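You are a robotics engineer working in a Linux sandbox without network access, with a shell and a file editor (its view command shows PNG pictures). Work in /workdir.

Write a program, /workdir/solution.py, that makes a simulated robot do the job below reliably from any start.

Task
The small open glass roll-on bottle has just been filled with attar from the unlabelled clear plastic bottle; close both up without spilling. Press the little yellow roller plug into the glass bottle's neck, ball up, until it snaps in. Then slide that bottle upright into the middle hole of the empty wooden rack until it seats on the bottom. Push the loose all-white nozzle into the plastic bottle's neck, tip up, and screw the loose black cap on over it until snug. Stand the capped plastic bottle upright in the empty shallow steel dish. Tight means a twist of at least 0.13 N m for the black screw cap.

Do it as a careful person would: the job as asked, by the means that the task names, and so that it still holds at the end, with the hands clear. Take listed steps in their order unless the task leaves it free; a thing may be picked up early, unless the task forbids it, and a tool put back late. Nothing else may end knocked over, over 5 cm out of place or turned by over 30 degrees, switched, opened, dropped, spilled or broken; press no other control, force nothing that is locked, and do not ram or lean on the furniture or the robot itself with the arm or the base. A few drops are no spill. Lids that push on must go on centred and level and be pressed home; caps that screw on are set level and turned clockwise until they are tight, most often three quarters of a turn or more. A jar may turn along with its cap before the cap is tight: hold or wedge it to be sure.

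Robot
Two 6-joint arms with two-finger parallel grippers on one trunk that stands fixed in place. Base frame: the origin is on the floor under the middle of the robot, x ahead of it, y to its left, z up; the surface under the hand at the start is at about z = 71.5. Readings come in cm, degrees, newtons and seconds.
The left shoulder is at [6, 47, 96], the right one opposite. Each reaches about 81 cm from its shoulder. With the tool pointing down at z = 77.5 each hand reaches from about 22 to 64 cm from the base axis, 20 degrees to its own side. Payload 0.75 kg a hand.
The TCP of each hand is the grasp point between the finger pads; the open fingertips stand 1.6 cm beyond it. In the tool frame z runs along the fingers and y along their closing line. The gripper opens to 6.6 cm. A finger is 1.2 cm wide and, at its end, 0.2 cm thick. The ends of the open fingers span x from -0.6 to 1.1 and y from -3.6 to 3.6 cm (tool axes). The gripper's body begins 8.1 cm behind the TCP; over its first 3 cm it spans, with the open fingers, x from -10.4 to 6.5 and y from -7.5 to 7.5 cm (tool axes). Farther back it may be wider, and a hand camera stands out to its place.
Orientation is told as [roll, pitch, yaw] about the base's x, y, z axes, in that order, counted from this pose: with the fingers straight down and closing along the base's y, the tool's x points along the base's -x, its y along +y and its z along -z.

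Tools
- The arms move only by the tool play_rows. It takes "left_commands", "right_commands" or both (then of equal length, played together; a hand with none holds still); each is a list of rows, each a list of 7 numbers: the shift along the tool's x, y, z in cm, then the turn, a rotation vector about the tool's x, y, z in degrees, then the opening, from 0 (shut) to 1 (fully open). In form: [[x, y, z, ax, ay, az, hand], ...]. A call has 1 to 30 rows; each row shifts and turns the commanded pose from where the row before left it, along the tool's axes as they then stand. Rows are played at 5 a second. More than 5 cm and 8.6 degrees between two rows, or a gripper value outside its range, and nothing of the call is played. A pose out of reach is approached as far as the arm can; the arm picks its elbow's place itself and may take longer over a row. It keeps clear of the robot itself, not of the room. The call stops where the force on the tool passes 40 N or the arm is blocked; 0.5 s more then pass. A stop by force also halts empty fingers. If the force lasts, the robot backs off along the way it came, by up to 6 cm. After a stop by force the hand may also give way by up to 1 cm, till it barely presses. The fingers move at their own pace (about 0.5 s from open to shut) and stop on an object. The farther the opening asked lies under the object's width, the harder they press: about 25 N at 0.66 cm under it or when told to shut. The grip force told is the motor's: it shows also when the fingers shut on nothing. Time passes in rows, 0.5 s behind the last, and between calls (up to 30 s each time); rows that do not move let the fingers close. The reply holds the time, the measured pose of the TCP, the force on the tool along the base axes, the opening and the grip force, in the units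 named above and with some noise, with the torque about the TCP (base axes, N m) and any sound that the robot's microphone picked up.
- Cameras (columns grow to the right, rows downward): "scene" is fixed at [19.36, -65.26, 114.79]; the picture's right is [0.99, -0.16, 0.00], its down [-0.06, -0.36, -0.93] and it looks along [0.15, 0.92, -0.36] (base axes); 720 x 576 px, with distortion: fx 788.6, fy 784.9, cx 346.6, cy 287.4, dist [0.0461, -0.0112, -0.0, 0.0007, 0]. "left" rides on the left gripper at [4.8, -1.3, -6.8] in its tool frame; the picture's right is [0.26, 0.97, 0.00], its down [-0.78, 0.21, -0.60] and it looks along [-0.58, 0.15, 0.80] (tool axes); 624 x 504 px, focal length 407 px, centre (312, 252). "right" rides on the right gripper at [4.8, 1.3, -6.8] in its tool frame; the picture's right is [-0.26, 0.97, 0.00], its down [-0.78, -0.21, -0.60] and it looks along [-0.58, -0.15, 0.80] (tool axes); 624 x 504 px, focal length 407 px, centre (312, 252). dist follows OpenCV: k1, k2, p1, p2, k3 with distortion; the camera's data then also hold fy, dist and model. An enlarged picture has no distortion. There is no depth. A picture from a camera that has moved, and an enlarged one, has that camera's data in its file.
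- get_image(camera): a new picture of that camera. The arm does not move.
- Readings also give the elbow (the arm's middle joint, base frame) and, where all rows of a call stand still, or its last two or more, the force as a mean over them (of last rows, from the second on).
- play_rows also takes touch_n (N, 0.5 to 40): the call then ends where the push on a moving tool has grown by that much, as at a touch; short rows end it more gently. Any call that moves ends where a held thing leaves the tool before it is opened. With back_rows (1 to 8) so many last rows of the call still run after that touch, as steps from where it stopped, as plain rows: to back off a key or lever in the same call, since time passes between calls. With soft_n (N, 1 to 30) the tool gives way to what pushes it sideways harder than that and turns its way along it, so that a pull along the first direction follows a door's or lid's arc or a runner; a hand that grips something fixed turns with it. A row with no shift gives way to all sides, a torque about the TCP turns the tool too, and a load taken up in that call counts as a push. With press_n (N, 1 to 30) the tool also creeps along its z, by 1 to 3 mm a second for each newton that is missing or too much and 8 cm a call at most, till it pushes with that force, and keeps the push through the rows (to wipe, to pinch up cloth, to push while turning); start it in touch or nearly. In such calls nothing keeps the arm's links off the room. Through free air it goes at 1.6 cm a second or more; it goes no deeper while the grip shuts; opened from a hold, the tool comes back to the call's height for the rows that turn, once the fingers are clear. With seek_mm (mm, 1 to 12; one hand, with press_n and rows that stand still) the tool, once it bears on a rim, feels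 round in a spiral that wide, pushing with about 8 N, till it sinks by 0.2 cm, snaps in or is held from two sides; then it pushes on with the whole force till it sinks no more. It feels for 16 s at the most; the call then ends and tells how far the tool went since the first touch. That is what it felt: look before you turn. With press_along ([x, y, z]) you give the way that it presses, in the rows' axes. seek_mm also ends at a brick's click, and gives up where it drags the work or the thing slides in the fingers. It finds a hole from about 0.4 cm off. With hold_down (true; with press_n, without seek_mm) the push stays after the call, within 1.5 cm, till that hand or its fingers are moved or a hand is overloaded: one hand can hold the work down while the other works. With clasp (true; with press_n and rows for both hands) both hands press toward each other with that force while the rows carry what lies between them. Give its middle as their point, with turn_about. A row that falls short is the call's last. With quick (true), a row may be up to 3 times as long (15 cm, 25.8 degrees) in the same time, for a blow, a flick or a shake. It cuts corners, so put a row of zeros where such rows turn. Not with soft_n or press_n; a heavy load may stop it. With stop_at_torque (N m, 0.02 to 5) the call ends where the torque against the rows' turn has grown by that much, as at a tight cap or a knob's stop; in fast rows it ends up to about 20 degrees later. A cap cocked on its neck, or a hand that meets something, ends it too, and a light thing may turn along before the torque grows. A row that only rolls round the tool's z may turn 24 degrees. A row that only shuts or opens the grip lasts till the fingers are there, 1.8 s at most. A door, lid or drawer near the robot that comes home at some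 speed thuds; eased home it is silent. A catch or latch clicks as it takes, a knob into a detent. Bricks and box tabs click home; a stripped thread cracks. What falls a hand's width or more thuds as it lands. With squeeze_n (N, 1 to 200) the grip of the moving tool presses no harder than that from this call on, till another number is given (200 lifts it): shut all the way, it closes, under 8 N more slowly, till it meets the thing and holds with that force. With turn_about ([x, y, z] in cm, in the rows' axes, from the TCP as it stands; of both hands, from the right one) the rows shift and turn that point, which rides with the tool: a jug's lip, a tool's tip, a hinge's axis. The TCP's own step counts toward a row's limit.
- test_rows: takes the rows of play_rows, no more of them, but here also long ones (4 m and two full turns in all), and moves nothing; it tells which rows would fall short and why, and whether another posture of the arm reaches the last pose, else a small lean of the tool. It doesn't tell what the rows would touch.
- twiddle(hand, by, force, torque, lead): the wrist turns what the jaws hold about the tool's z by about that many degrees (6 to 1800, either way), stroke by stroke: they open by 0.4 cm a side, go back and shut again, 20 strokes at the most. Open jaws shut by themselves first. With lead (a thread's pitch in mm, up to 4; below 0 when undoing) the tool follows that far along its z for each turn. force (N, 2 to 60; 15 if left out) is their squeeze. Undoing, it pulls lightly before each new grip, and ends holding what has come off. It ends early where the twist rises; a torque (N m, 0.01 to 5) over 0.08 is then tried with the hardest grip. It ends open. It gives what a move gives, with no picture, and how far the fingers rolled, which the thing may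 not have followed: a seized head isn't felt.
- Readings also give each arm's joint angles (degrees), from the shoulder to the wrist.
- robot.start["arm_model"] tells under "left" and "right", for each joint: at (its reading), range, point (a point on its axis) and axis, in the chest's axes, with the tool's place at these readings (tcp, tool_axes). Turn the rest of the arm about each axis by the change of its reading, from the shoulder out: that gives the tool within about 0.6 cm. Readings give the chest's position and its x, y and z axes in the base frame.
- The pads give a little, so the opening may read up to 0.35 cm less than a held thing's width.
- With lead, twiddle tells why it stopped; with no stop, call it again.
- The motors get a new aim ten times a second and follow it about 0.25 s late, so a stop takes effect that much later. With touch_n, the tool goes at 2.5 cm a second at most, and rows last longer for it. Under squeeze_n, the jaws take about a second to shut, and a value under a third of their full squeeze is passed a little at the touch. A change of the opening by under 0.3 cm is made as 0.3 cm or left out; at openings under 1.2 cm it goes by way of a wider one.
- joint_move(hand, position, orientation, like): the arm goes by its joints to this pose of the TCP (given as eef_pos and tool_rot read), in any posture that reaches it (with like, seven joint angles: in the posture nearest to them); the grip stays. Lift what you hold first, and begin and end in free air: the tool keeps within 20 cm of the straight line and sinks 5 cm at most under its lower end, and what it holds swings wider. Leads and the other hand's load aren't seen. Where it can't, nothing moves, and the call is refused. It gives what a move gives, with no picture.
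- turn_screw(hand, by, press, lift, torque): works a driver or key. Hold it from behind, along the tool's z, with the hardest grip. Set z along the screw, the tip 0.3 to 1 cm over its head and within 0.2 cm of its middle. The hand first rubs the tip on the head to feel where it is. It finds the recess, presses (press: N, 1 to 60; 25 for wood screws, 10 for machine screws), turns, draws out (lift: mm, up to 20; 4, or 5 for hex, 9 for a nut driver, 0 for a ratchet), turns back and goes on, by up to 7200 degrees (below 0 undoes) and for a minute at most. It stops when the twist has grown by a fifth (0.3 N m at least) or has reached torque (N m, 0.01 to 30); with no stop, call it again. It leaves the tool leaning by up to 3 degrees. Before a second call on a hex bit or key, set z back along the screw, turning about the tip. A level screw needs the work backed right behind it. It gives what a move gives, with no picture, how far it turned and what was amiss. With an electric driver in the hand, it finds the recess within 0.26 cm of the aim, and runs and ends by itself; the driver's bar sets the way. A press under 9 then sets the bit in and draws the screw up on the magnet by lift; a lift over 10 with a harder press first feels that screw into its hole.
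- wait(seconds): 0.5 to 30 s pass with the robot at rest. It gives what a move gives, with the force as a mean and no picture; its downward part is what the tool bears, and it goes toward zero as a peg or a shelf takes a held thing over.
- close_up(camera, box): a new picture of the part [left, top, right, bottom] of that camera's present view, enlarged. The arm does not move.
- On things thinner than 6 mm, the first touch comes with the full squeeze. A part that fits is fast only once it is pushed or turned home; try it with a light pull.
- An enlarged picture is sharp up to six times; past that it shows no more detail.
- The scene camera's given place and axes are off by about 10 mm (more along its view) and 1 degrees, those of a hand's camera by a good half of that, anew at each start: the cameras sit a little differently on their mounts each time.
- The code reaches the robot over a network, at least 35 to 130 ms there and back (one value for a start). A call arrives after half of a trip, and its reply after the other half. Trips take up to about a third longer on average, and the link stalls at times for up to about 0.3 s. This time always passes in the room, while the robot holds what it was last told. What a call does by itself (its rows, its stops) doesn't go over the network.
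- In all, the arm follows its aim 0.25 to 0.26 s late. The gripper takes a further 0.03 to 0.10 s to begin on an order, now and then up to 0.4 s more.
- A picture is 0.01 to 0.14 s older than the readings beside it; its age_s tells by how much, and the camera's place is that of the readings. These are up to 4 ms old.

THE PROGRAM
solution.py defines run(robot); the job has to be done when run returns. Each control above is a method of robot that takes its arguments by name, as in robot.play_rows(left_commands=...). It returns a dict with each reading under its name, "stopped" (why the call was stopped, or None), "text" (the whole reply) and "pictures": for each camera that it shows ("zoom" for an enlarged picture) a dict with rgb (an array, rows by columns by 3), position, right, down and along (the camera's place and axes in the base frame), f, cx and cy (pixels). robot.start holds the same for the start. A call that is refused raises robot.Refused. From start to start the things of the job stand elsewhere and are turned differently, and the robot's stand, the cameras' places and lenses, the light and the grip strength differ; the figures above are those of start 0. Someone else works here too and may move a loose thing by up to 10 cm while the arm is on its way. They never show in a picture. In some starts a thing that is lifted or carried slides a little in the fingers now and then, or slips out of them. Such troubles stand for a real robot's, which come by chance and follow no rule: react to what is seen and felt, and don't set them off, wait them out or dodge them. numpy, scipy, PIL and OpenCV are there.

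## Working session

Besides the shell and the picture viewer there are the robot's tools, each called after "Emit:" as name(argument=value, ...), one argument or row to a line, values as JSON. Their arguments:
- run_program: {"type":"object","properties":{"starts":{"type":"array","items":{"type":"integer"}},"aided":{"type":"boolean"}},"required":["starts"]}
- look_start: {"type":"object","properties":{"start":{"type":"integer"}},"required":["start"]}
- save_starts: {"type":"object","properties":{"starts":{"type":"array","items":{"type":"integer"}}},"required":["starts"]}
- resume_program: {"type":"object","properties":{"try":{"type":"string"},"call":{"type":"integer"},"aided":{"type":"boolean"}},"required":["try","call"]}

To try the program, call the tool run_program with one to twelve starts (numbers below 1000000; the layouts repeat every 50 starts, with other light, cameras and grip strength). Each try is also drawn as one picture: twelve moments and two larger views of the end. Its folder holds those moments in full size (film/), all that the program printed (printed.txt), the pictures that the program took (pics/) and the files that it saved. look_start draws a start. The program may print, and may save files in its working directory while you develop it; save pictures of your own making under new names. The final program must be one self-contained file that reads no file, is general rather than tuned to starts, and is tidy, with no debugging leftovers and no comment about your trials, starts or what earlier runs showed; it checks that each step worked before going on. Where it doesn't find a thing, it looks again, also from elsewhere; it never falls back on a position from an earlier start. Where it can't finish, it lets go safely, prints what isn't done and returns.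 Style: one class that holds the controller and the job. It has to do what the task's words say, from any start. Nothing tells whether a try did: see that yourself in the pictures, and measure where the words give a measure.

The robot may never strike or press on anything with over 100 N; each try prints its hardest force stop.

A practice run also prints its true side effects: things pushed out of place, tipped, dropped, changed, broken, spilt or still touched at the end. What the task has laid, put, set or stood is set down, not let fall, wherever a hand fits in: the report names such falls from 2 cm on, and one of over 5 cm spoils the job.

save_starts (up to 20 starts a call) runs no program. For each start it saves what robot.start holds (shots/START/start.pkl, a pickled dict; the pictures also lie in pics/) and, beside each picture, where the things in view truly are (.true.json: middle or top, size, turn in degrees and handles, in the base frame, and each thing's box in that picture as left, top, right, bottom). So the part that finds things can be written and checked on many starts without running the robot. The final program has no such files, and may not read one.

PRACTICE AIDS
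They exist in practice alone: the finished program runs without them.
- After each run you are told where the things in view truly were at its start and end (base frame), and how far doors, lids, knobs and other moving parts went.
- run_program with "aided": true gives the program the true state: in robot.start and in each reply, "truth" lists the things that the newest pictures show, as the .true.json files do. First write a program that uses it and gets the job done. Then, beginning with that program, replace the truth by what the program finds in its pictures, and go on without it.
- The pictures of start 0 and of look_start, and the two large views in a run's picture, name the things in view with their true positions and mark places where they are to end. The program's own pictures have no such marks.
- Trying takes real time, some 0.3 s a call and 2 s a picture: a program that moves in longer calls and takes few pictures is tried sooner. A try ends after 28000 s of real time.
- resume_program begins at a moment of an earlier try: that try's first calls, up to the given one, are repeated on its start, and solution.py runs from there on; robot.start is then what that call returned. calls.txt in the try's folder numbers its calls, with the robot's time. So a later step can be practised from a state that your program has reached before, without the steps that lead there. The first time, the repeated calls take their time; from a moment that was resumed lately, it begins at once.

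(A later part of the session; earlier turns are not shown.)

```bash
cd /workdir && cat src/p5_handling.py src/p6_job.py
```

```text
    # ------------------------------------------------------------ planning

    def gaps(self, points, ignore):
        """How far points are beside and above each pillar of the things, the robot's shelf and the table's back."""
        solid = np.vstack([pillars(thing) for thing in self.things if thing.foot is not None and thing not in ignore]
                          + [[SHELF[0] - 1e3, 0, SHELF[1], 1e3], [self.edge + BACK[0] + 1e3, 0, TABLE + BACK[1], 1e3]])
        aside = np.linalg.norm(points[:, None, :2] - solid[:, :2], axis=-1) - solid[:, 3]
        return aside, points[:, None, 2] - solid[:, 2]

    def thing_room(self, thing, foot):
        aside, above = self.gaps(foot[None], [thing])
        return np.maximum(aside - thing.profile[0][0], above).min()

    def hand_room(self, point, axes, opening, ignore):
        """The room round a hand whose fingertips are at this point."""
        finger = FINGER_BALLS + [0, opening / 2, 0, 0]
        balls = np.vstack([finger, finger * [1, -1, 1, 1], BODY_BALLS])
        aside, above = np.maximum(self.gaps(point + (balls[:, :3] - TIP) @ axes.T, ignore), 0)
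        return (np.hypot(aside, above) - balls[:, 3:]).min()

    def stance(self, arm, thing, foot, ignore=(), lean=0.0, sway=0.0):
        """The tool's axes that hold a thing at a place with most room to spare, and to sway in; None if none do."""
        point, choices = foot + UP * thing.grip, []
        for turn in np.arange(-135, 136, 15) * DEG:
            axes = attitude(bearing(arm, point) + turn, lean)
            if np.linalg.norm(point + axes @ (WRIST - TIP) - arm.shoulder) < REACH:
                room = min(self.hand_room(point, rotation(UP * angle) @ axes, opening_for(thing), [thing, *ignore])
                           for angle in {-sway, 0.0, sway})
                choices += [(0.3 * abs(turn) - min(room, 2.0), axes)] * int(room > 0.3)
        for _, axes in sorted(choices, key=lambda choice: choice[0]):
            if at_ease(arm, posture(arm, point, axes, TIP), 11 * DEG):
                return axes
        return None

    def route(self, thing, start, goal, ignore=()):
        """The arm, and its axes at both ends, that can take a thing from place to place with the least lean."""
        for lean in np.array([0, 10, 15, 20, 25, 30, 35]) * DEG:
            for arm in sorted(self.arms, key=lambda arm: apart(arm.shoulder, goal)):
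                last = self.stance(arm, thing, goal, ignore, lean)
                first = None if last is None else self.stance(arm, thing, start, ignore, lean)
                if first is not None and line(arm, posture(arm, start + UP * thing.grip, first, TIP),
                                              goal + UP * thing.grip, last, TIP, 5, 9 * DEG) is not None:
                    return arm, first, last
        return None

    def takes(self, arm, bottle, foot, part):
        """The tool's axes that put a part on a bottle which stands at this place; None if none do."""
        return self.stance(arm, part, foot + UP * part.seat, [bottle], sway=TWIST.max())

    def can_steady(self, bottle, foot):
        """Whether the left hand can hold a bottle at this place from the side, with the right one over it."""
        body, back, axes = side_grip(foot)
        return apart(self.right.shoulder, foot) < REACH - 0.6 and apart(self.left.shoulder, foot) < REACH + 5 and all(
            self.hand_room(body + back * way, axes, FULL_OPENING, [bottle, self.nozzle, self.cap]) > 0.3
            for way in (-1, 3, 7))

    def free_places(self, thing):
        """Places with room round them and well within reach, the best first."""
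        places = [over(place, 0) for place in PLAN[::5, ::5].reshape(-1, 2)
                  if max(SHELF[0] + 9, self.edge + 3.5) < place[0] < self.edge + 22 and abs(place[1]) < 25]
        rooms = [self.thing_room(thing, place) for place in places]
        costs = [apart(place, thing.foot) - 3 * min(room, 4) - 2 * min(place[0] - SHELF[0], 11)
                 for place, room in zip(places, rooms)]
        return [places[i] for i in np.argsort(costs) if rooms[i] > 1.5]

    def fits(self, arm, part, foot, axes, room=0.6):
        """Whether the hand can hold a part at a place with these axes."""
        point = foot + UP * part.grip
        return (np.linalg.norm(point + axes @ (WRIST - TIP) - arm.shoulder) < REACH
                and self.hand_room(point, axes, opening_for(part), [part]) > room
                and at_ease(arm, posture(arm, point, axes, TIP), 11 * DEG))

    def turning_places(self, arm, part):
        """Places, each with a yaw, where the hand can lean from side to side with a part; the roomy ones first."""
        for room, place in itertools.product((2.5, 0.8), self.free_places(part)):
            for yaw in bearing(arm, place) + np.array([90, -90]) * DEG:
                if all(self.fits(arm, part, place, attitude(yaw, lean), room) for lean in LEANS):
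                    yield place, yaw

    def turning(self, part):
        """How to take a fallen part across its axis and lean the hand over so that the part's top comes up: the arm,
        its axes, the place and yaw at which to do it, and the last lean. None if there is no way."""
        sites = {arm.name: list(itertools.islice(self.turning_places(arm, part), 30)) for arm in self.arms}
        headings = [heading(part.axis)] if part.axis[2] > -0.95 else np.arange(0, 360, 15) * DEG
        for loss in np.array([0, 12, 40, 60, 80]) * DEG:
            grips = ((0, LEANS[0] + loss, LEANS[1]), (np.pi, LEANS[1] - loss, LEANS[0]))
            for arm, along, (flip, lean, last) in itertools.product(self.arms, headings, grips):
                first = attitude(along + flip, lean)
                if self.fits(arm, part, part.foot, first):
                    joints = posture(arm, over(part.foot, 2), first, TIP)
                    for place, yaw in sites[arm.name]:
                        if line(arm, joints, over(place, 2), attitude(yaw, lean), TIP, 5, 9 * DEG) is not None:
                            return arm, first, place, yaw, last if loss < 20 * DEG else lean
        return None

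    # ------------------------------------------------------------ handling

    def approach(self, arm, point, axes, tip):
        """Come down the last bit to a pose, beginning squarely over it."""
        self.move(arm, point + UP * 0.9, axes, tip, pace=1.5)
        self.settle(arm, point + UP * 0.8, axes, tip, 0.1, 0.3, tries=4)
        self.move(arm, point + UP * 0.15, axes, tip, pace=0.5)
        self.settle(arm, point, axes, tip, 0.09, 0.08, relax=True)
        if np.linalg.norm(self.pose(arm, tip)[0] - point) > 0.4:
            raise Trouble(f"the {arm.name} hand doesn't get into position")

    def pick(self, arm, thing, axes, tip=TIP):
        """Look at a thing from above and from near by, and grip it where it stands."""
        if axes is None:
            raise Trouble(f"there is no room for the hand at the {thing.name}")
        ray = axes @ (TIP - arm.eye) - UP * 1.2
        on_wood = thing.foot[0] - ray[0] / ray[2] * top_of(thing) > self.edge + 0.5  # else the floor lies behind it
        if upright(thing) and not on_wood:
            self.inspect(arm, thing)
        watch, height = upright(thing) and on_wood, max(CRUISE, top_of(thing) + 5)
        self.park(self.other(arm))
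        self.travel(arm, over(thing.foot - axes[:, 2] * (height - top_of(thing)) * watch, height), axes, tip)
        self.grip(arm, opening_for(thing))
        if watch:
            self.measure(arm, thing, 1.2)
        self.move(arm, over(thing.foot, top_of(thing) + 1.2), axes, tip, pace=2)
        if watch:
            self.measure(arm, thing, 0.3)
        self.approach(arm, thing.foot + UP * thing.grip, axes, tip)
        if watch and abs(lean_of(axes)) < 5 * DEG:
            self.spot(arm, thing, 0.2)
            self.settle(arm, thing.foot + UP * thing.grip, axes, tip, 0.13, 0.12, relax=True)
        arm.origin = thing.foot, axes
        self.take(arm, thing)

    def take(self, arm, thing):
        """Shut the jaws on a thing, and note where it lies in them."""
        if thing is self.nozzle and upright(thing):  # The fingertips rest on its flange, or it would swing.
            self.grip(arm, 1.3)
            self.play(arm, [self.aim(arm, thing.foot + UP * thing.rim, TIP, 0.2)] * 3)
            self.ease(arm)
        self.grip(arm, 0.0)
        self.rest()
        tcp, axes = self.pose(arm, np.zeros(3))
        arm.load, arm.hold = thing, axes.T @ (thing.foot - tcp) * [1, 0, 1]
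        if not self.holds(arm) or apart(self.pose(arm)[0], thing.foot) > 0.8:
            self.release(arm)
            raise Trouble(f"the {thing.name} wasn't gripped properly")

    def let_go(self, arm):
        """Stop pressing and open the jaws."""
        self.ease(arm)
        self.grip(arm, opening_for(arm.load))
        arm.load = None

    def release(self, arm):
        thing, (foot, axes) = arm.load, self.pose(arm, arm.hold)
        self.let_go(arm)
        self.move(arm, foot + UP * (height_of(thing) - thing.grip + 1.5), axes, arm.hold, pace=1)

    def holds(self, arm):
        return arm.load is not None and abs(self.width(arm) - arm.load.width) < 0.3

    def check_hold(self, arm):
        if arm.load is not None and not self.holds(arm):
            raise Trouble(f"the {arm.load.name} slipped from the fingers")

    def headroom(self, arm, foot, axes):
        """The least height at which the load and the hand are clear of everything at a place."""
        thing = arm.load
        for height in np.arange(LOW, CRUISE - 1.5, 0.5):
            if self.thing_room(thing, over(foot, height)) > 1 and self.hand_room(
                    over(foot, height) + axes @ (TIP - arm.hold), axes, thing.width, [thing]) > 0.8:
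                return height
        return CRUISE - 1.5

    def haul(self, arm, goal, axes, above=LOW):
        """Take the load to a height over a goal: low as far as the way is free, then no higher than it needs."""
        path = line(arm, arm.joints, over(goal, arm.load.foot[2] - TABLE), axes, arm.hold, 1.0)
        poses = [tool_pose(arm, joints, arm.hold) for joints in ([] if path is None else path)]
        needs = np.array([self.headroom(arm, *pose) for pose in poses] or [CRUISE - 1.5])
        free = np.argmax(needs > LOW) - 2
        if free > 2:
            self.travel(arm, over(poses[free][0], LOW), poses[free][1], arm.hold, LOW)
        self.travel(arm, over(goal, above), axes, arm.hold, max(above, *needs))
        self.check_hold(arm)

    def lower(self, arm, foot, axes):
        """Lower the load step by step till it stands. Returns how far above the place it has come to rest."""
        if arm.load.foot[2] > foot[2] + LOW + 0.6:
            self.move(arm, foot + UP * LOW, axes, arm.hold, pace=0.8)
        stalls, left = 0, arm.load.foot[2] - foot[2]
        while stalls < 2 and left > 0.1 and self.holds(arm):
            self.play(arm, [self.aim(arm, foot + UP * left, arm.hold, min(left + 0.2, 0.45))] * 2)
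            stalls = stalls + 1 if arm.load.foot[2] - foot[2] > left - 0.12 else 0
            left = arm.load.foot[2] - foot[2]
        return left

    def set_down(self, arm, foot, axes, leeway=np.inf):
        thing = arm.load
        if self.lower(arm, foot, axes) > leeway:
            raise Trouble(f"the {thing.name} doesn't come down")
        self.release(arm)
        thing.foot[2] = foot[2]

    def bring(self, thing, suits):
        """Unless its own place suits, stand a thing at one that does, and that still would a little aside."""
        if suits(thing.foot):
            return
        for goal in self.free_places(thing):
            if all(suits(goal + [x, y, 0]) for x, y in ((0, 0), (0.5, 0.5), (0.5, -0.5), (-0.7, 0))):
                route = self.route(thing, thing.foot, goal)
                if route is not None:
                    arm, first, last = route
                    self.pick(arm, thing, first)
                    self.haul(arm, goal, last)
                    self.set_down(arm, goal, last)
                    return
        raise Trouble(f"the {thing.name} can't be brought to a place that suits")

    def stand_up(self, part):
        """Stand a part that has fallen over upright again, by a quarter turn at a time."""
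        for _ in range(7):
            if upright(part):
                return
            way = self.turning(part)
            if way is None:
                self.make_room(part)
                continue
            arm, first, place, yaw, lean = way
            axes, last = attitude(yaw, lean_of(first)), attitude(yaw, lean)
            self.pick(arm, part, first)
            self.haul(arm, place, axes, LOW + 0.5)
            middle = arm.hold + axes.T @ lying(part, part.axis)[1]
            tilt = np.arccos(part.axis[2]) - abs(lean - lean_of(first))
            self.move(arm, self.pose(arm, middle)[0], last, middle)
            arm.hold = middle - last.T @ lying(part, np.array([np.sin(tilt), 0, np.cos(tilt)]))[1]
            arm.origin = place, last
            self.rest()
            self.set_down(arm, place, last)
            self.grip(arm, FULL_OPENING)
            self.tell_pose([self.overlook(arm, place, yaw / DEG - turn * np.sign(yaw - bearing(arm, place)), 0, 23)
                            for turn in (0, 90, 180)], part)
        raise Trouble(f"the {part.name} can't be stood up")

    def make_room(self, part):
        """Move the bottles away from a part that the hand can't get at."""
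        for bottle in (self.glass, self.plastic):
            if bottle in self.loose:
                self.bring(bottle, lambda foot: apart(foot, part.foot) > 9)

    def fetch(self, thing, stand):
        """Take a bottle to just over the rack or the dish. Returns the arm and its axes."""
        goal = stand.foot + UP * stand.floor
        self.bring(thing, lambda foot: self.route(thing, foot, goal, [stand]) is not None)
        route = self.route(thing, thing.foot, goal, [stand])
        if route is None:
            raise Trouble(f"the {stand.name} is out of reach")
        arm, first, last = route
        self.inspect(arm, stand)
        self.pick(arm, thing, first)
        self.haul(arm, stand.foot, last, height_of(stand) + LOW)
        return arm, last

    def enter(self, arm, bottle, axes, depth):
        """Bring the load beside a bottle's mouth, look at that from near by, and get the load into it by this depth."""
        part, level = arm.load, height_of(bottle)
        for _ in range(3):
            self.haul(arm, bottle.foot - (1.0 + part.profile[0][0]) * axes[:, 0], axes, level + LOW)
            self.measure(arm, bottle, 0.9)
            self.move(arm, over(bottle.foot, level + 0.9), axes, arm.hold, pace=1)
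            sunk = self.twist_in(arm, over(bottle.foot, bottle.rim), depth, TWIST)
            if not self.holds(arm) or sunk < depth and (sunk > CAUGHT or part is self.cap):
                self.regrip(arm, bottle, 0.0, [bottle.rim - 0.75, bottle.rim])
                sunk = TABLE + bottle.rim - part.foot[2]
            if sunk >= depth:
                return
        raise Trouble(f"the {part.name} doesn't go into place on the {bottle.name}")

    def twist_in(self, arm, mouth, depth, turns):
        """Rest the load on a mouth and twist it to and fro, farther and farther to the sides while it doesn't sink
        in by this depth. Each aim makes up for the misses so far. Returns how far the load has sunk."""
        sunk, lead = -0.05, np.zeros(3)
        for count in range(-2, 10):
            if not self.holds(arm) or sunk >= depth:
                break
            searching = sunk < CAUGHT
            place = mouth + (0.08 + 0.02 * count) * CIRCLE[6 * count % len(CIRCLE)] * (count > 1 and searching)
            if count < 0:
                self.play(arm, [self.aim(arm, place + lead - UP * 0.3 * count, arm.hold, 0)] * 2)
            else:
                self.play(arm, [self.aim(arm, place + lead - UP * sunk, arm.hold, 0.4, turn=turn) for turn in turns])
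                sunk = max(sunk, mouth[2] - arm.load.foot[2])
            lead[:2] = np.clip(lead + 0.6 * (place - arm.load.foot), -0.3, 0.3)[:2] * searching
        return sunk

    def press_in(self, arm, part, bottle):
        """Take a push-fit part, set it into a bottle's neck and press harder and harder till it snaps in."""
        axes = self.takes(arm, bottle, bottle.foot, part)
        if axes is None:
            raise Trouble(f"there is no room for the hand over the {bottle.name}")
        self.pick(arm, part, self.stance(arm, part, part.foot))
        snaps = self.snaps
        self.enter(arm, bottle, axes, CAUGHT + 0.05)
        for _ in range(4):
            for force in (4, 8, 11, 14, 17, 20):
                left = arm.load.foot[2] - TABLE - part.seat
                if self.snaps > snaps or not self.holds(arm) or force > 8 and left > 0.45:
                    break
                if left < -0.6:
                    raise Trouble(f"the {part.name} has missed the neck")
                command = self.aim(arm, np.r_[bottle.foot[:2], arm.load.foot[2]], arm.hold, 0.2, force)
                self.play(arm, [(arm.command + command) / 2, command, command])
            if self.snaps > snaps:
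                self.join(bottle, part)
                self.release(arm)
                return
            self.regrip(arm, bottle, 0.0, [part.seat + 0.1])
        self.release(arm)
        raise Trouble(f"the {part.name} didn't snap in")

    def join(self, bottle, part):
        crown(bottle, part)
        self.things.remove(part)
        self.loose.remove(part)

    def regrip(self, arm, bottle, angle, levels=()):
        """Let go of a part on its bottle, so that it rights itself, and take it again with the wrist turned.
        Given levels at which it may stand, look for it in between."""
        thing = arm.load
        self.let_go(arm)
        if levels:
            outward = wrap(bearing(arm, thing.foot) - yaw_of(self.pose(arm)[1])) if thing is self.cap else 0.0
            self.roll(arm, outward)  # The cap shows best with the table behind it.
            self.measure(arm, thing, 0.8, levels)
            bottle.foot, angle = over(thing.foot, 0), angle - outward
        self.roll(arm, angle)
        self.settle(arm, thing.foot + UP * thing.grip, attitude(yaw_of(self.pose(arm)[1])), spindle(arm), 0.08, 0.2)
        self.take(arm, thing)

    def steady(self, bottle):
        """Hold a bottle's body from the side with the left hand."""
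        arm, (body, back, axes) = self.left, side_grip(bottle.foot)
        self.grip(arm, FULL_OPENING)
        if not self.anchor(arm, posture(arm, over([30, 22], 22), axes, PADS)):
            raise Trouble("the left hand can't turn sideways")
        self.move(arm, body + 9 * back + 4 * UP, axes, PADS, pace=2)
        self.move(arm, body + 6 * back + 0.3 * UP, axes, PADS, pace=1)
        self.move(arm, body, axes, PADS, pace=1)
        self.settle(arm, body, axes, PADS, 0.15, 0.2)
        self.grip(arm, 0.0, squeeze=20)
        self.rest(1)
        if abs(self.width(arm) - 2 * bottle.profile[0][0]) > 0.7:
            raise Trouble(f"the {bottle.name} wasn't gripped properly")

    def stand_off(self):
        """Open the left hand, draw it back from the bottle and turn it upright again."""
        arm, (point, axes) = self.left, self.pose(self.left, PADS)
        self.grip(arm, FULL_OPENING)
        self.move(arm, point + 7 * side_grip(point)[1] + 0.5 * UP, axes, PADS, pace=1)
        self.move(arm, over([30, 22], 22), axes, PADS, pace=2)
        self.anchor(arm, posture(arm, over([28, 42], 24), attitude(0), TIP))

    # ------------------------------------------------------------ the job

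    def ready(self, part):
        """The arm that is nearest to a small part, once the part stands where that arm can take it upright."""
        self.stand_up(part)
        arm = min(self.arms, key=lambda arm: apart(arm.shoulder, part.foot))
        if self.stance(arm, part, part.foot) is None:
            self.make_room(part)
        self.bring(part, lambda foot: self.stance(arm, part, foot) is not None)
        return arm

    def plug_glass(self):
        arm = self.ready(self.plug)
        self.bring(self.glass, lambda foot: self.takes(arm, self.glass, foot, self.plug) is not None)
        self.press_in(arm, self.plug, self.glass)

    def rack_glass(self):
        rack, glass, arm = self.rack, self.glass, self.left
        if apart(glass.foot, rack.foot) > 0.8:
            arm, axes = self.fetch(glass, rack)
            if self.twist_in(arm, holes(rack)[2], 1.0, TWIST / 3) < 1.0 or not self.holds(arm):
                raise Trouble("the glass bottle doesn't go into the rack")
            self.set_down(arm, rack.foot + UP * rack.floor, axes)
        glass.foot[2] = TABLE + rack.floor
        self.inspect(arm, glass)
        self.inspect(arm, rack)
        if apart(glass.foot, rack.foot) > 0.8:
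            raise Trouble("the glass bottle isn't seated in the rack")
        self.loose = [thing for thing in self.loose if thing not in (glass, rack)]

    def fit_nozzle(self):
        arm, bottle = self.ready(self.nozzle), self.plastic
        self.bring(bottle, lambda foot: self.can_steady(bottle, foot)
                   and self.takes(arm, bottle, foot, self.nozzle) is not None)
        self.press_in(arm, self.nozzle, bottle)

    def screw_cap(self):
        """Set the cap on and run it down with one hand, pressing so that the table holds the bottle."""
        cap, bottle = self.cap, self.plastic
        if cap not in self.loose:
            return
        arm = self.ready(cap)
        self.bring(bottle, lambda foot: self.can_steady(bottle, foot) and apart(arm.shoulder, foot) < REACH)
        self.pick(arm, cap, self.stance(arm, cap, cap.foot), spindle(arm))
        self.enter(arm, bottle, attitude(bearing(arm, bottle.foot) + 135 * DEG), 0.6)
        self.join(bottle, cap)
        for stroke, force in enumerate((3, 5)):
            if stroke:
                self.regrip(arm, bottle, 280 * DEG, [cap.seat + 0.15])
            for _ in range(4):
                place = np.r_[bottle.foot[:2], arm.load.foot[2]]
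                self.roll(arm, -70 * DEG, self.aim(arm, place, arm.hold, 0.25, force))
        self.release(arm)
        bottle.foot = over(cap.foot, 0)

    def tighten_cap(self):
        """Hold the bottle with the left hand while the right one turns the cap tight."""
        arm, bottle = self.right, self.plastic
        self.bring(bottle, lambda foot: self.can_steady(bottle, foot))
        self.pick(arm, bottle, attitude(135 * DEG), spindle(arm))
        self.steady(bottle)
        twists = [0.0]
        while np.mean(twists[-2:]) < TIGHT:
            if len(twists) > 160:
                raise Trouble("the cap doesn't get tight")
            if len(twists) % 13 == 0:
                self.regrip(arm, bottle, 135 * DEG - yaw_of(self.pose(arm)[1]))
            self.roll(arm, -3 * DEG)
            twists.append(self.twist(arm))
        self.ease(arm)
        self.stand_off()
        self.release(arm)
        bottle.foot[2] = TABLE

    def dish_plastic(self):
        dish, bottle, arm = self.dish, self.plastic, self.right
        if apart(bottle.foot, dish.foot) > 1.5:
            arm, axes = self.fetch(bottle, dish)
            self.set_down(arm, dish.foot + UP * dish.floor, axes, 0.9)
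        bottle.foot[2] = TABLE + dish.floor
        self.inspect(arm, bottle)
        self.inspect(arm, dish)
        if apart(bottle.foot, dish.foot) > 1.5:
            raise Trouble("the plastic bottle doesn't stand in the dish")

    def clear_hands(self):
        """Put back what a hand still carries, and bring both hands upright and up from the table."""
        if lean_of(self.pose(self.left)[1]) > 60 * DEG:
            self.stand_off()
        for arm in self.arms:
            if arm.load in self.loose and self.width(arm) > 0.2:
                self.haul(arm, *arm.origin)
                self.set_down(arm, *arm.origin)
            elif arm.load is not None:
                self.release(arm)
            self.rise(arm, CRUISE)

    def attempt(self, step, afresh):
        """Do a step; after a trouble, look at everything anew and try again. Returns the trouble that remains."""
        trouble = None
        for _ in range(5):
            try:
                if afresh or trouble:
                    self.clear_hands()
                    self.survey()
                step()
                return None
            except (Trouble, self.robot.Refused) as error:
                trouble = error
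                print(f"Trouble: {trouble}.")
        return trouble

    def work(self):
        steps = [(self.plug_glass, "pressing the roller plug in"), (self.rack_glass, "racking the glass bottle"),
                 (self.fit_nozzle, "pressing the nozzle in"), (self.screw_cap, "screwing the cap on"),
                 (self.tighten_cap, "tightening the cap"), (self.dish_plastic, "standing the bottle in the dish")]
        for number, (step, _) in enumerate(steps):
            if self.attempt(step, afresh=number == 0):
                print("Not done:", ", ".join(text for _, text in steps[number:]) + ".")
                break
        for action in (self.clear_hands, lambda: self.park(self.right), lambda: self.park(self.left)):
            try:
                action()
            except (Trouble, self.robot.Refused) as error:
                print(f"The hands may not be clear: {error}.")


def run(robot):
    AttarJob(robot).work()
```

```bash
cd /workdir && cat dev/harness.py dev/x_a.py && cat show.sh sum.sh
```

```text
# ======== development harness (not part of the final file)
import pickle, traceback, time as _time
from PIL import Image
np.set_printoptions(precision=2, suppress=True, linewidth=200)
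NM={'plug':'roller plug','glass':'roll-on bottle','rack':'bottle rack','nozzle':'white nozzle','plastic':'plain plastic bottle','cap':'black screw cap','dish':'steel drip dish'}
class Recorder:
    def __init__(s, robot):
        s._r=robot; s.Refused=robot.Refused; s.start=robot.start; s.log=[]; s.T={t['name']:t for t in robot.start.get('truth',[])}; s.out=open('o.txt','w'); s.t=0; s.states={}
    def __getattr__(s, name):
        def call(**kw):
            try: r=getattr(s._r,name)(**kw)
            except s.Refused as e:
                s.log.append((name,kw,None)); s.p('REFUSED',name,e); raise
            for t in r.get('truth',[]): s.T[t['name']]=t
            s.t=r.get('time',s.t)
            s.log.append((name,kw,{**r,'pictures':{c:{k:v for k,v in p.items() if k!='rgb'} for c,p in r['pictures'].items()}}))
            L=[l for l in r['text'].split('\n') if l and not l.startswith(('stops so','left_','right_','time','chest','truth','left joints','right joints'))]
            if 'time' in r and (L or r['stopped']): s.p('   TEXT',r['stopped'],' / '.join(L)[:160] if not r['stopped'] else '')
            return r
        return call
    def p(s,*a): print('#%d t%.0f'%(len(s.log),s.t),*a,file=s.out,flush=True)
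    def c(s,n): return np.array(s.T[NM[n.split()[0]]]['centre'])
    def tr(s,n):
        t=s.T.get(NM[n.split()[0]]);return '' if t is None else '%s%s/%d'%(n[:4],t['centre'],t['tilt'])
    def save(s): pickle.dump(dict(start=s.start,log=s.log,states=s.states),open('log.pkl','wb'))
def instrument(R,job):
    """log what the job does"""
    G=globals();fit0=G['fit_rings'];cal0=G['calibrate'];S={'in':0}
    def cal(arms,views,things):
        m=cal0(arms,views,things);R.p('calibrate %.2f'%m,[sum(len(v.sightings) for v in views if v.arm is a) for a in arms],*[a.errors[24:] for a in arms],'max sigma',[round(float(np.abs(a.errors/ERRORS).max()),1) for a in arms]);return m
    G['calibrate']=cal;m0=job.spot
    def spot(arm,thing,reach,levels=(),fitter=fit0):
        def fit(view,thing,foot,reach):
            G['fit_rings']=fit0
            f,q,sh=fitter(view,thing,foot,reach)
            R.p('   measure'+('' if fitter is fit0 else '3d'),thing.name,f,'moved',(f-foot) if fitter is fit0 else job.pose(arm)[1].T@(f-foot),'fit %.2f share %.2f'%(q,sh),R.tr(thing.name));im=(view.rgb*(.7+.3*view.clear[...,None])).astype(np.uint8)
            for pts,_ in ring_outline(view,thing.rings,f):
                for u in pixels(view,pts): cv2.circle(im,tuple((np.clip(u,-999,999)*16).astype(int)),30,(255,0,0),-1,cv2.LINE_AA,4)
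            cv2.putText(im,'%d %s %.2f'%(len(R.log),thing.name[:7],q),(5,30),0,1,(0,255,0),2);Image.fromarray(im).save('v%03d.jpg'%len(R.log))
            return f,q,sh
        G['fit_rings']=fit
        try: return m0(arm,thing,reach,levels)
        finally: G['fit_rings']=fit0
    job.spot=spot
    def show(a):
        if isinstance(a,SimpleNamespace): return a.name
        if isinstance(a,np.ndarray) and a.shape==(3,3): return 'yaw%.0f/lean%.0f'%(yaw_of(a)/DEG,np.arccos(-a[2,2])/DEG)
        if isinstance(a,(list,tuple)): return '['+' '.join(show(x) for x in a)+']'
        return '%.2f'%a if isinstance(a,float) else str(a)
    def state(arm):
        tip=TIP if arm.load is None else arm.hold;p,A=job.pose(arm,tip)
        return '%s %s w%.2f F%s'%(p,'' if arm.load is None else 'hold%s %s'%(arm.hold,R.tr(arm.load.name)),job.width(arm),job.reply[arm.name+'_wrist_force'])+' Mz%.2f'%job.twist(arm)
    def wrapm(name,before,after):
        f=getattr(job,name,None)
        if f is None: return
        def g(*a,**k):
            if before:
                R.p(name,*[show(x) for x in a])
                if not a: R.states[len(R.log)]=(name,pickle.dumps({k:v for k,v in vars(job).items() if k not in('robot','reply') and not callable(v)}))
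            S['in']+=name.startswith(('measure','check_hold'))
            try: r=f(*a,**k)
            except Trouble as e:
                if not a: R.p('TROUBLE',name,e,short_tb())
                raise
            finally: S['in']-=name.startswith(('measure','check_hold'))
            if after and (name!='play' or S.get('play')): R.p('  /'+name,'' if r is None else show(r),state(a[0]))
            return r
        setattr(job,name,g)
    for n in BEFORE+AFTER: wrapm(n,n in BEFORE,n in AFTER)
    play0=job.play
    def play(arm,commands,**k):
        import sys;r=play0(arm,commands,**k)
        if sys._getframe(1).f_code.co_name not in('move','nudge','grip'): R.p('    play',sys._getframe(1).f_code.co_name,state(arm))
        return r
    job.play=play
    read0=job.read;W={}
    def read(reply):
        read0(reply)
        for n in NM:
            t=R.T.get(NM[n])
            if t is None: continue
            c=np.array(t['centre']);held=[a for a in job.arms if a.load is not None and a.load.name.split()[0]==n]
            if held:
                a=held[0];tcp,A=job.pose(a,np.zeros(3));h=A.T@(c-tcp);dz=t['foot_top_z'][0]-a.load.foot[2]
                if n in W and W[n][0] and abs(dz-W[n][2])>.19 and job.holds(a): R.p('!!SLID',n,'%.2f'%(dz-W[n][2]),state(a))
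                W[n]=(1,c,dz,t['tilt'])
            else:
                if n in W and not W[n][0] and (np.linalg.norm(c-W[n][1])>1.5 or abs(t['tilt']-W[n][3])>15) and all(a.load is None or a.load.name[:2]+n[:2] not in('glpl','plno','plca') for a in job.arms): R.p('!!MOVED',n,W[n][1],R.tr(n),*[job.pose(a)[0] for a in job.arms])
                W[n]=(0,c,0,t['tilt'])
    job.read=read
    pr0=job.place_rack
    def pr(views,*a):
        f=job.rack.foot.copy();pr0(views,*a);R.p('   rack',job.rack.foot-f,[len(v.sightings) for v in views],R.tr('rack'))
    job.place_rack=pr
    tp0=job.tell_pose
    def tp(views,part):
        tp0(views,part);R.p('pose',part.name,part.foot,'tilt %.0f head %.0f'%(np.arccos(part.axis[2])/DEG,heading(part.axis)/DEG),R.tr(part.name))
    job.tell_pose=tp
    st0=job.take_stock
    def stock(views,things):
        r=st0(views,things);R.p('stock',*['%s %s'%(t.name[:4],None if t.foot is None else (t.foot[:2]-R.c(t.name)[:2] if R.tr(t.name) else t.foot[:2])) for t in things]);return r
    job.take_stock=stock
BEFORE=['survey','plug_glass','rack_glass','fit_nozzle','screw_cap','tighten_cap','dish_plastic','pick','enter','haul','set_down','steady','regrip','clear_hands','stand_up','make_room']
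AFTER=['settle','take','pick_','release','haul_',]
def restore(R,job,run,call):
    D=pickle.load(open('/workdir/runs/%s/log.pkl'%run,'rb'));vars(job).update(pickle.loads(D['states'][call][1]));R.log=D['log'][:call];R.states={k:v for k,v in D['states'].items() if k<call}
    for n,kw,r in R.log:
        for t in (r or {}).get('truth',[]): R.T[t['name']]=t

def resumed(robot,run,step):
    R=Recorder(robot);job=AttarJob.__new__(AttarJob);job.robot=R;job.reply=robot.start
    D=pickle.load(open('/workdir/runs/%s/log.pkl'%run,'rb'));call=[k for k,(n,b) in sorted(D['states'].items()) if n==step][0];R.start=D['start'];restore(R,job,run,call);instrument(R,job);return R,job
def mark(R,job,name): R.states[len(R.log)]=(name,pickle.dumps({k:v for k,v in vars(job).items() if k not in('robot','reply') and not callable(v)}))
def short_tb(): return ' < '.join('%s:%d'%(f.name,f.lineno) for f in traceback.extract_tb(__import__('sys').exc_info()[2])[::-1] if f.name!='g')
def reshape(job):
    """resumed states hold the shapes of their time: take the present ones for loose parts"""
    for t in job.things:
        if t.profile==SHAPES[t.name]['profile']: vars(t).update(SHAPES[t.name])
def go(robot,run,step,steps):
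    R,job=resumed(robot,run,step);reshape(job);upgrade(job)
    try:
        for s in steps: getattr(job,s)() if isinstance(s,str) else s(R,job)
        mark(R,job,'end')
    except Exception as e: R.p('FAIL',repr(e),short_tb());print(e)
    finally: R.save()
def upgrade(job):
    if not hasattr(job,'loose'): job.loose=list(job.things);job.edge=job.rack.foot[0]-30
    job.snaps=getattr(job,'snaps',0)
    for t in job.things+[job.plug,job.nozzle,job.cap]: t.axis=getattr(t,'axis',UP);t.looks=SHAPES[t.name].get('looks',[])
    for a in job.arms: a.origin=getattr(a,'origin',None)
def work_from(robot,run,call,first=0,last=6):
    """resume at a stored state and go on as work() would, from this step"""
    R=Recorder(robot);job=AttarJob.__new__(AttarJob);job.robot=R;job.reply=robot.start
    R.start=pickle.load(open('/workdir/runs/%s/log.pkl'%run,'rb'))['start'];restore(R,job,run,call);instrument(R,job);reshape(job);upgrade(job)
    if all(a.origin is None for a in job.arms): job.left.origin=(job.plug.foot,attitude(0))
    try:
        for n,s in list(enumerate(['plug_glass','rack_glass','fit_nozzle','screw_cap','tighten_cap','dish_plastic']))[first:last]:
            if job.attempt(getattr(job,s),afresh=n==first): break
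        mark(R,job,'end');R.p('END',*[R.tr(n) for n in NM])
    except Exception as e: R.p('FAIL',repr(e),short_tb());print(repr(e))
    finally: R.save()
def run(robot):
    R=Recorder(robot);job=AttarJob(R);instrument(R,job)
    try: job.work();mark(R,job,'end');R.p('END',*[R.tr(n) for n in NM])
    except Exception as e: R.p('FAIL',repr(e),short_tb());print(repr(e))
    finally: R.save()
#!/bin/bash
sed 's/hold\[[^]]*\]//; s/share 1.00//; s/  */ /g' /workdir/runs/$1/o.txt | cut -c1-170
#!/bin/bash
# one-screen summary of a batch: ./sum.sh 038
for d in /workdir/runs/$1_*; do echo "== $(basename $d) $(tail -1 $d/o.txt | cut -d' ' -f1-2) twists:$(grep -c 'play twist_in' $d/o.txt) regrips:$(grep -c ' regrip ' $d/o.txt)"; grep -E 'TROUBLE|!!|FAIL|REFUSED|TEXT [^N]' $d/o.txt | sed 's/hold\[[^]]*\]//; s/  */ /g' | cut -c1-150 | head -${2:-8}; done
```

```bash
cd /workdir && ./show.sh 054_start339 | cut -c1-220 | tail -70
```

```text
#255 t304 measure cap [ 43.16 -11.21 71.5 ] moved [ 0. -0.01 0. ] fit 0.68 cap[43.0, -11.0, 72.8]/0
#257 t305 /settle [ 42.98 -11.41 73.35] w4.42 F[1.0, 1.2, 4.6] Mz-0.02
#260 t308 play settle [ 42.92 -11.51 72.57] w4.42 F[5.5, 4.6, -0.3] Mz0.01
#260 t308 /settle [ 42.92 -11.51 72.57] w4.42 F[5.5, 4.6, -0.3] Mz0.01
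#262 t309 measure cap [ 43.11 -11.24 71.5 ] moved [-0.05 -0.04 0. ] fit 0.64 cap[43.0, -11.0, 72.8]/0
#263 t310 play settle [ 42.9 -11.51 72.57] w4.42 F[2.4, 2.4, -0.7] Mz0.03
#263 t310 /settle [ 42.9 -11.51 72.57] w4.42 F[2.4, 2.4, -0.7] Mz0.03
#265 t312 /take [ 43.09 -11.22 71.5 ] cap[42.9, -10.9, 72.8]/0 w2.47 F[3.5, 2.7, 0.0] Mz0.04
#265 t312 enter right plastic bottle yaw-165/lean0 0.60
#265 t312 haul right [30.76 -0.49 71.5 ] yaw-165/lean0 11.42
#273 t324 measure plastic bottle [32.97 0.21 71.5 ] moved [0. 0.1 0. ] fit 0.46 plas[32.8, 0.4, 76.1]/0
#275 t326 play twist_in [32.96 0.11 81.54] cap[32.6, 0.4, 82.9]/1 w2.42 F[-5.7, -9.6, 2.9] Mz0.10
#276 t327 play twist_in [32.94 0.11 81.04] cap[32.6, 0.4, 82.4]/1 w2.42 F[-9.0, -15.4, 2.3] Mz0.04
#277 t330 play twist_in [33.1 0.44 80.87] cap[32.7, 0.7, 82.2]/0 w2.42 F[-1.4, -3.2, 6.3] Mz-0.08
#278 t333 play twist_in [33.06 0.19 80.87] cap[32.7, 0.4, 82.2]/0 w2.42 F[3.0, 3.5, 8.7] Mz-0.04
#279 t336 play twist_in [32.96 -0.04 80.8 ] cap[32.6, 0.2, 82.2]/1 w2.40 F[0.3, 1.2, 6.9] Mz-0.02
#280 t339 play twist_in [33.03 0.25 80.75] cap[32.7, 0.5, 82.2]/2 w2.42 F[-1.6, -1.8, 7.2] Mz-0.10
#281 t342 play twist_in [32.76 0.22 80.67] cap[32.4, 0.5, 82.2]/4 w2.42 F[8.0, 11.9, 9.7] Mz-0.07
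#282 t345 play twist_in [33.11 0.05 80.64] cap[32.8, 0.3, 82.2]/5 w2.42 F[3.0, 3.5, 7.4] Mz-0.06
#283 t348 play twist_in [33.01 0.16 80.62] cap[32.7, 0.4, 82.2]/5 w2.42 F[1.3, 2.2, 9.2] Mz-0.11
#284 t351 play twist_in [32.84 0.12 80.61] cap[32.5, 0.3, 82.2]/5 w2.42 F[7.5, 9.2, 9.5] Mz-0.12
#285 t354 play twist_in [33.09 -0.03 80.51] cap[32.8, 0.2, 82.1]/10 w2.42 F[2.7, 5.1, 7.7] Mz-0.06
#286 t357 play twist_in [33.19 0.11 80.46] cap[32.8, 0.3, 82.1]/10 w2.40 F[4.0, 5.0, 7.6] Mz-0.05
#286 t357 regrip right plastic bottle 0.00 [8.59 9.34]
#287 t358 play ease [33.1 -0.09 80.52] cap[32.8, 0.1, 82.2]/11 w2.40 F[12.2, 19.1, 2.1] Mz0.03
#289 t363 play roll [32.68 -0.82 81.39] w4.42 F[7.8, 14.0, -1.9] Mz0.05
#291 t364 measure cap [33.39 0.64 80.09] moved [0.29 0.98 0. ] fit 0.26 cap[32.7, 0.8, 81.6]/35
#291 t364 TROUBLE screw_cap the cap isn't where it was measure:910 < regrip:1263 < enter:1202 < screw_cap:1336
#291 t364 clear_hands
#292 t366 survey
#364 t456 stock dish [ 0.14 -0.24] cap [27.19 23.9 ] plas [ 0.93 -1.41]
#364 t456 pose cap [60.94 25.75 71.5 ] tilt 80 head -50 cap[32.7, 0.8, 81.6]/35
#364 t456 screw_cap
#364 t456 stand_up cap
#364 t456 make_room cap
#364 t456 make_room cap
#364 t456 make_room cap
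#364 t456 make_room cap
#364 t456 make_room cap
#364 t456 make_room cap
#364 t456 make_room cap
#364 t456 TROUBLE screw_cap the cap can't be stood up stand_up:1172 < ready:1296 < screw_cap:1333
#364 t456 clear_hands
#364 t456 survey
#438 t565 stock dish [ 0.13 -0.26] cap [27.2 23.69] plas None
#438 t565 TROUBLE survey the plastic bottle isn't to be seen survey:852
#438 t565 clear_hands
#438 t565 survey
#512 t662 stock dish [ 0.13 -0.24] cap [33.63 20.09] plas [ 0.88 -1.71]
#512 t662 pose cap [66.33 20.89 71.5 ] tilt 0 head 0 cap[32.7, 0.8, 81.6]/35
#512 t662 screw_cap
#512 t662 stand_up cap
#512 t662 make_room cap
#512 t662 TROUBLE screw_cap the cap can't be brought to a place that suits bring:1147 < ready:1300 < screw_cap:1333
#512 t662 clear_hands
#512 t662 survey
#586 t789 stock dish [ 0.15 -0.24] cap [27.2 23.84] plas [ 0.94 -1.76]
#586 t789 pose cap [61.02 25.2 71.5 ] tilt 80 head -50 cap[32.7, 0.8, 81.6]/35
#586 t789 screw_cap
#586 t789 stand_up cap
#586 t789 make_room cap
#586 t789 make_room cap
#586 t789 make_room cap
#586 t789 make_room cap
#586 t789 make_room cap
#586 t789 make_room cap
#586 t789 make_room cap
#586 t789 TROUBLE screw_cap the cap can't be stood up stand_up:1172 < ready:1296 < screw_cap:1333
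#586 t789 clear_hands
#588 t806 END plug[58.0, 11.1, 78.9]/0 glas[58.0, 11.1, 75.6]/0 rack[58.0, 11.0, 73.0]/0 nozz[33.6, 0.6, 80.7]/0 plas[33.6, 0.6, 76.1]/0 cap[32.7, 0.8, 81.6]/35 dish[54.5
```

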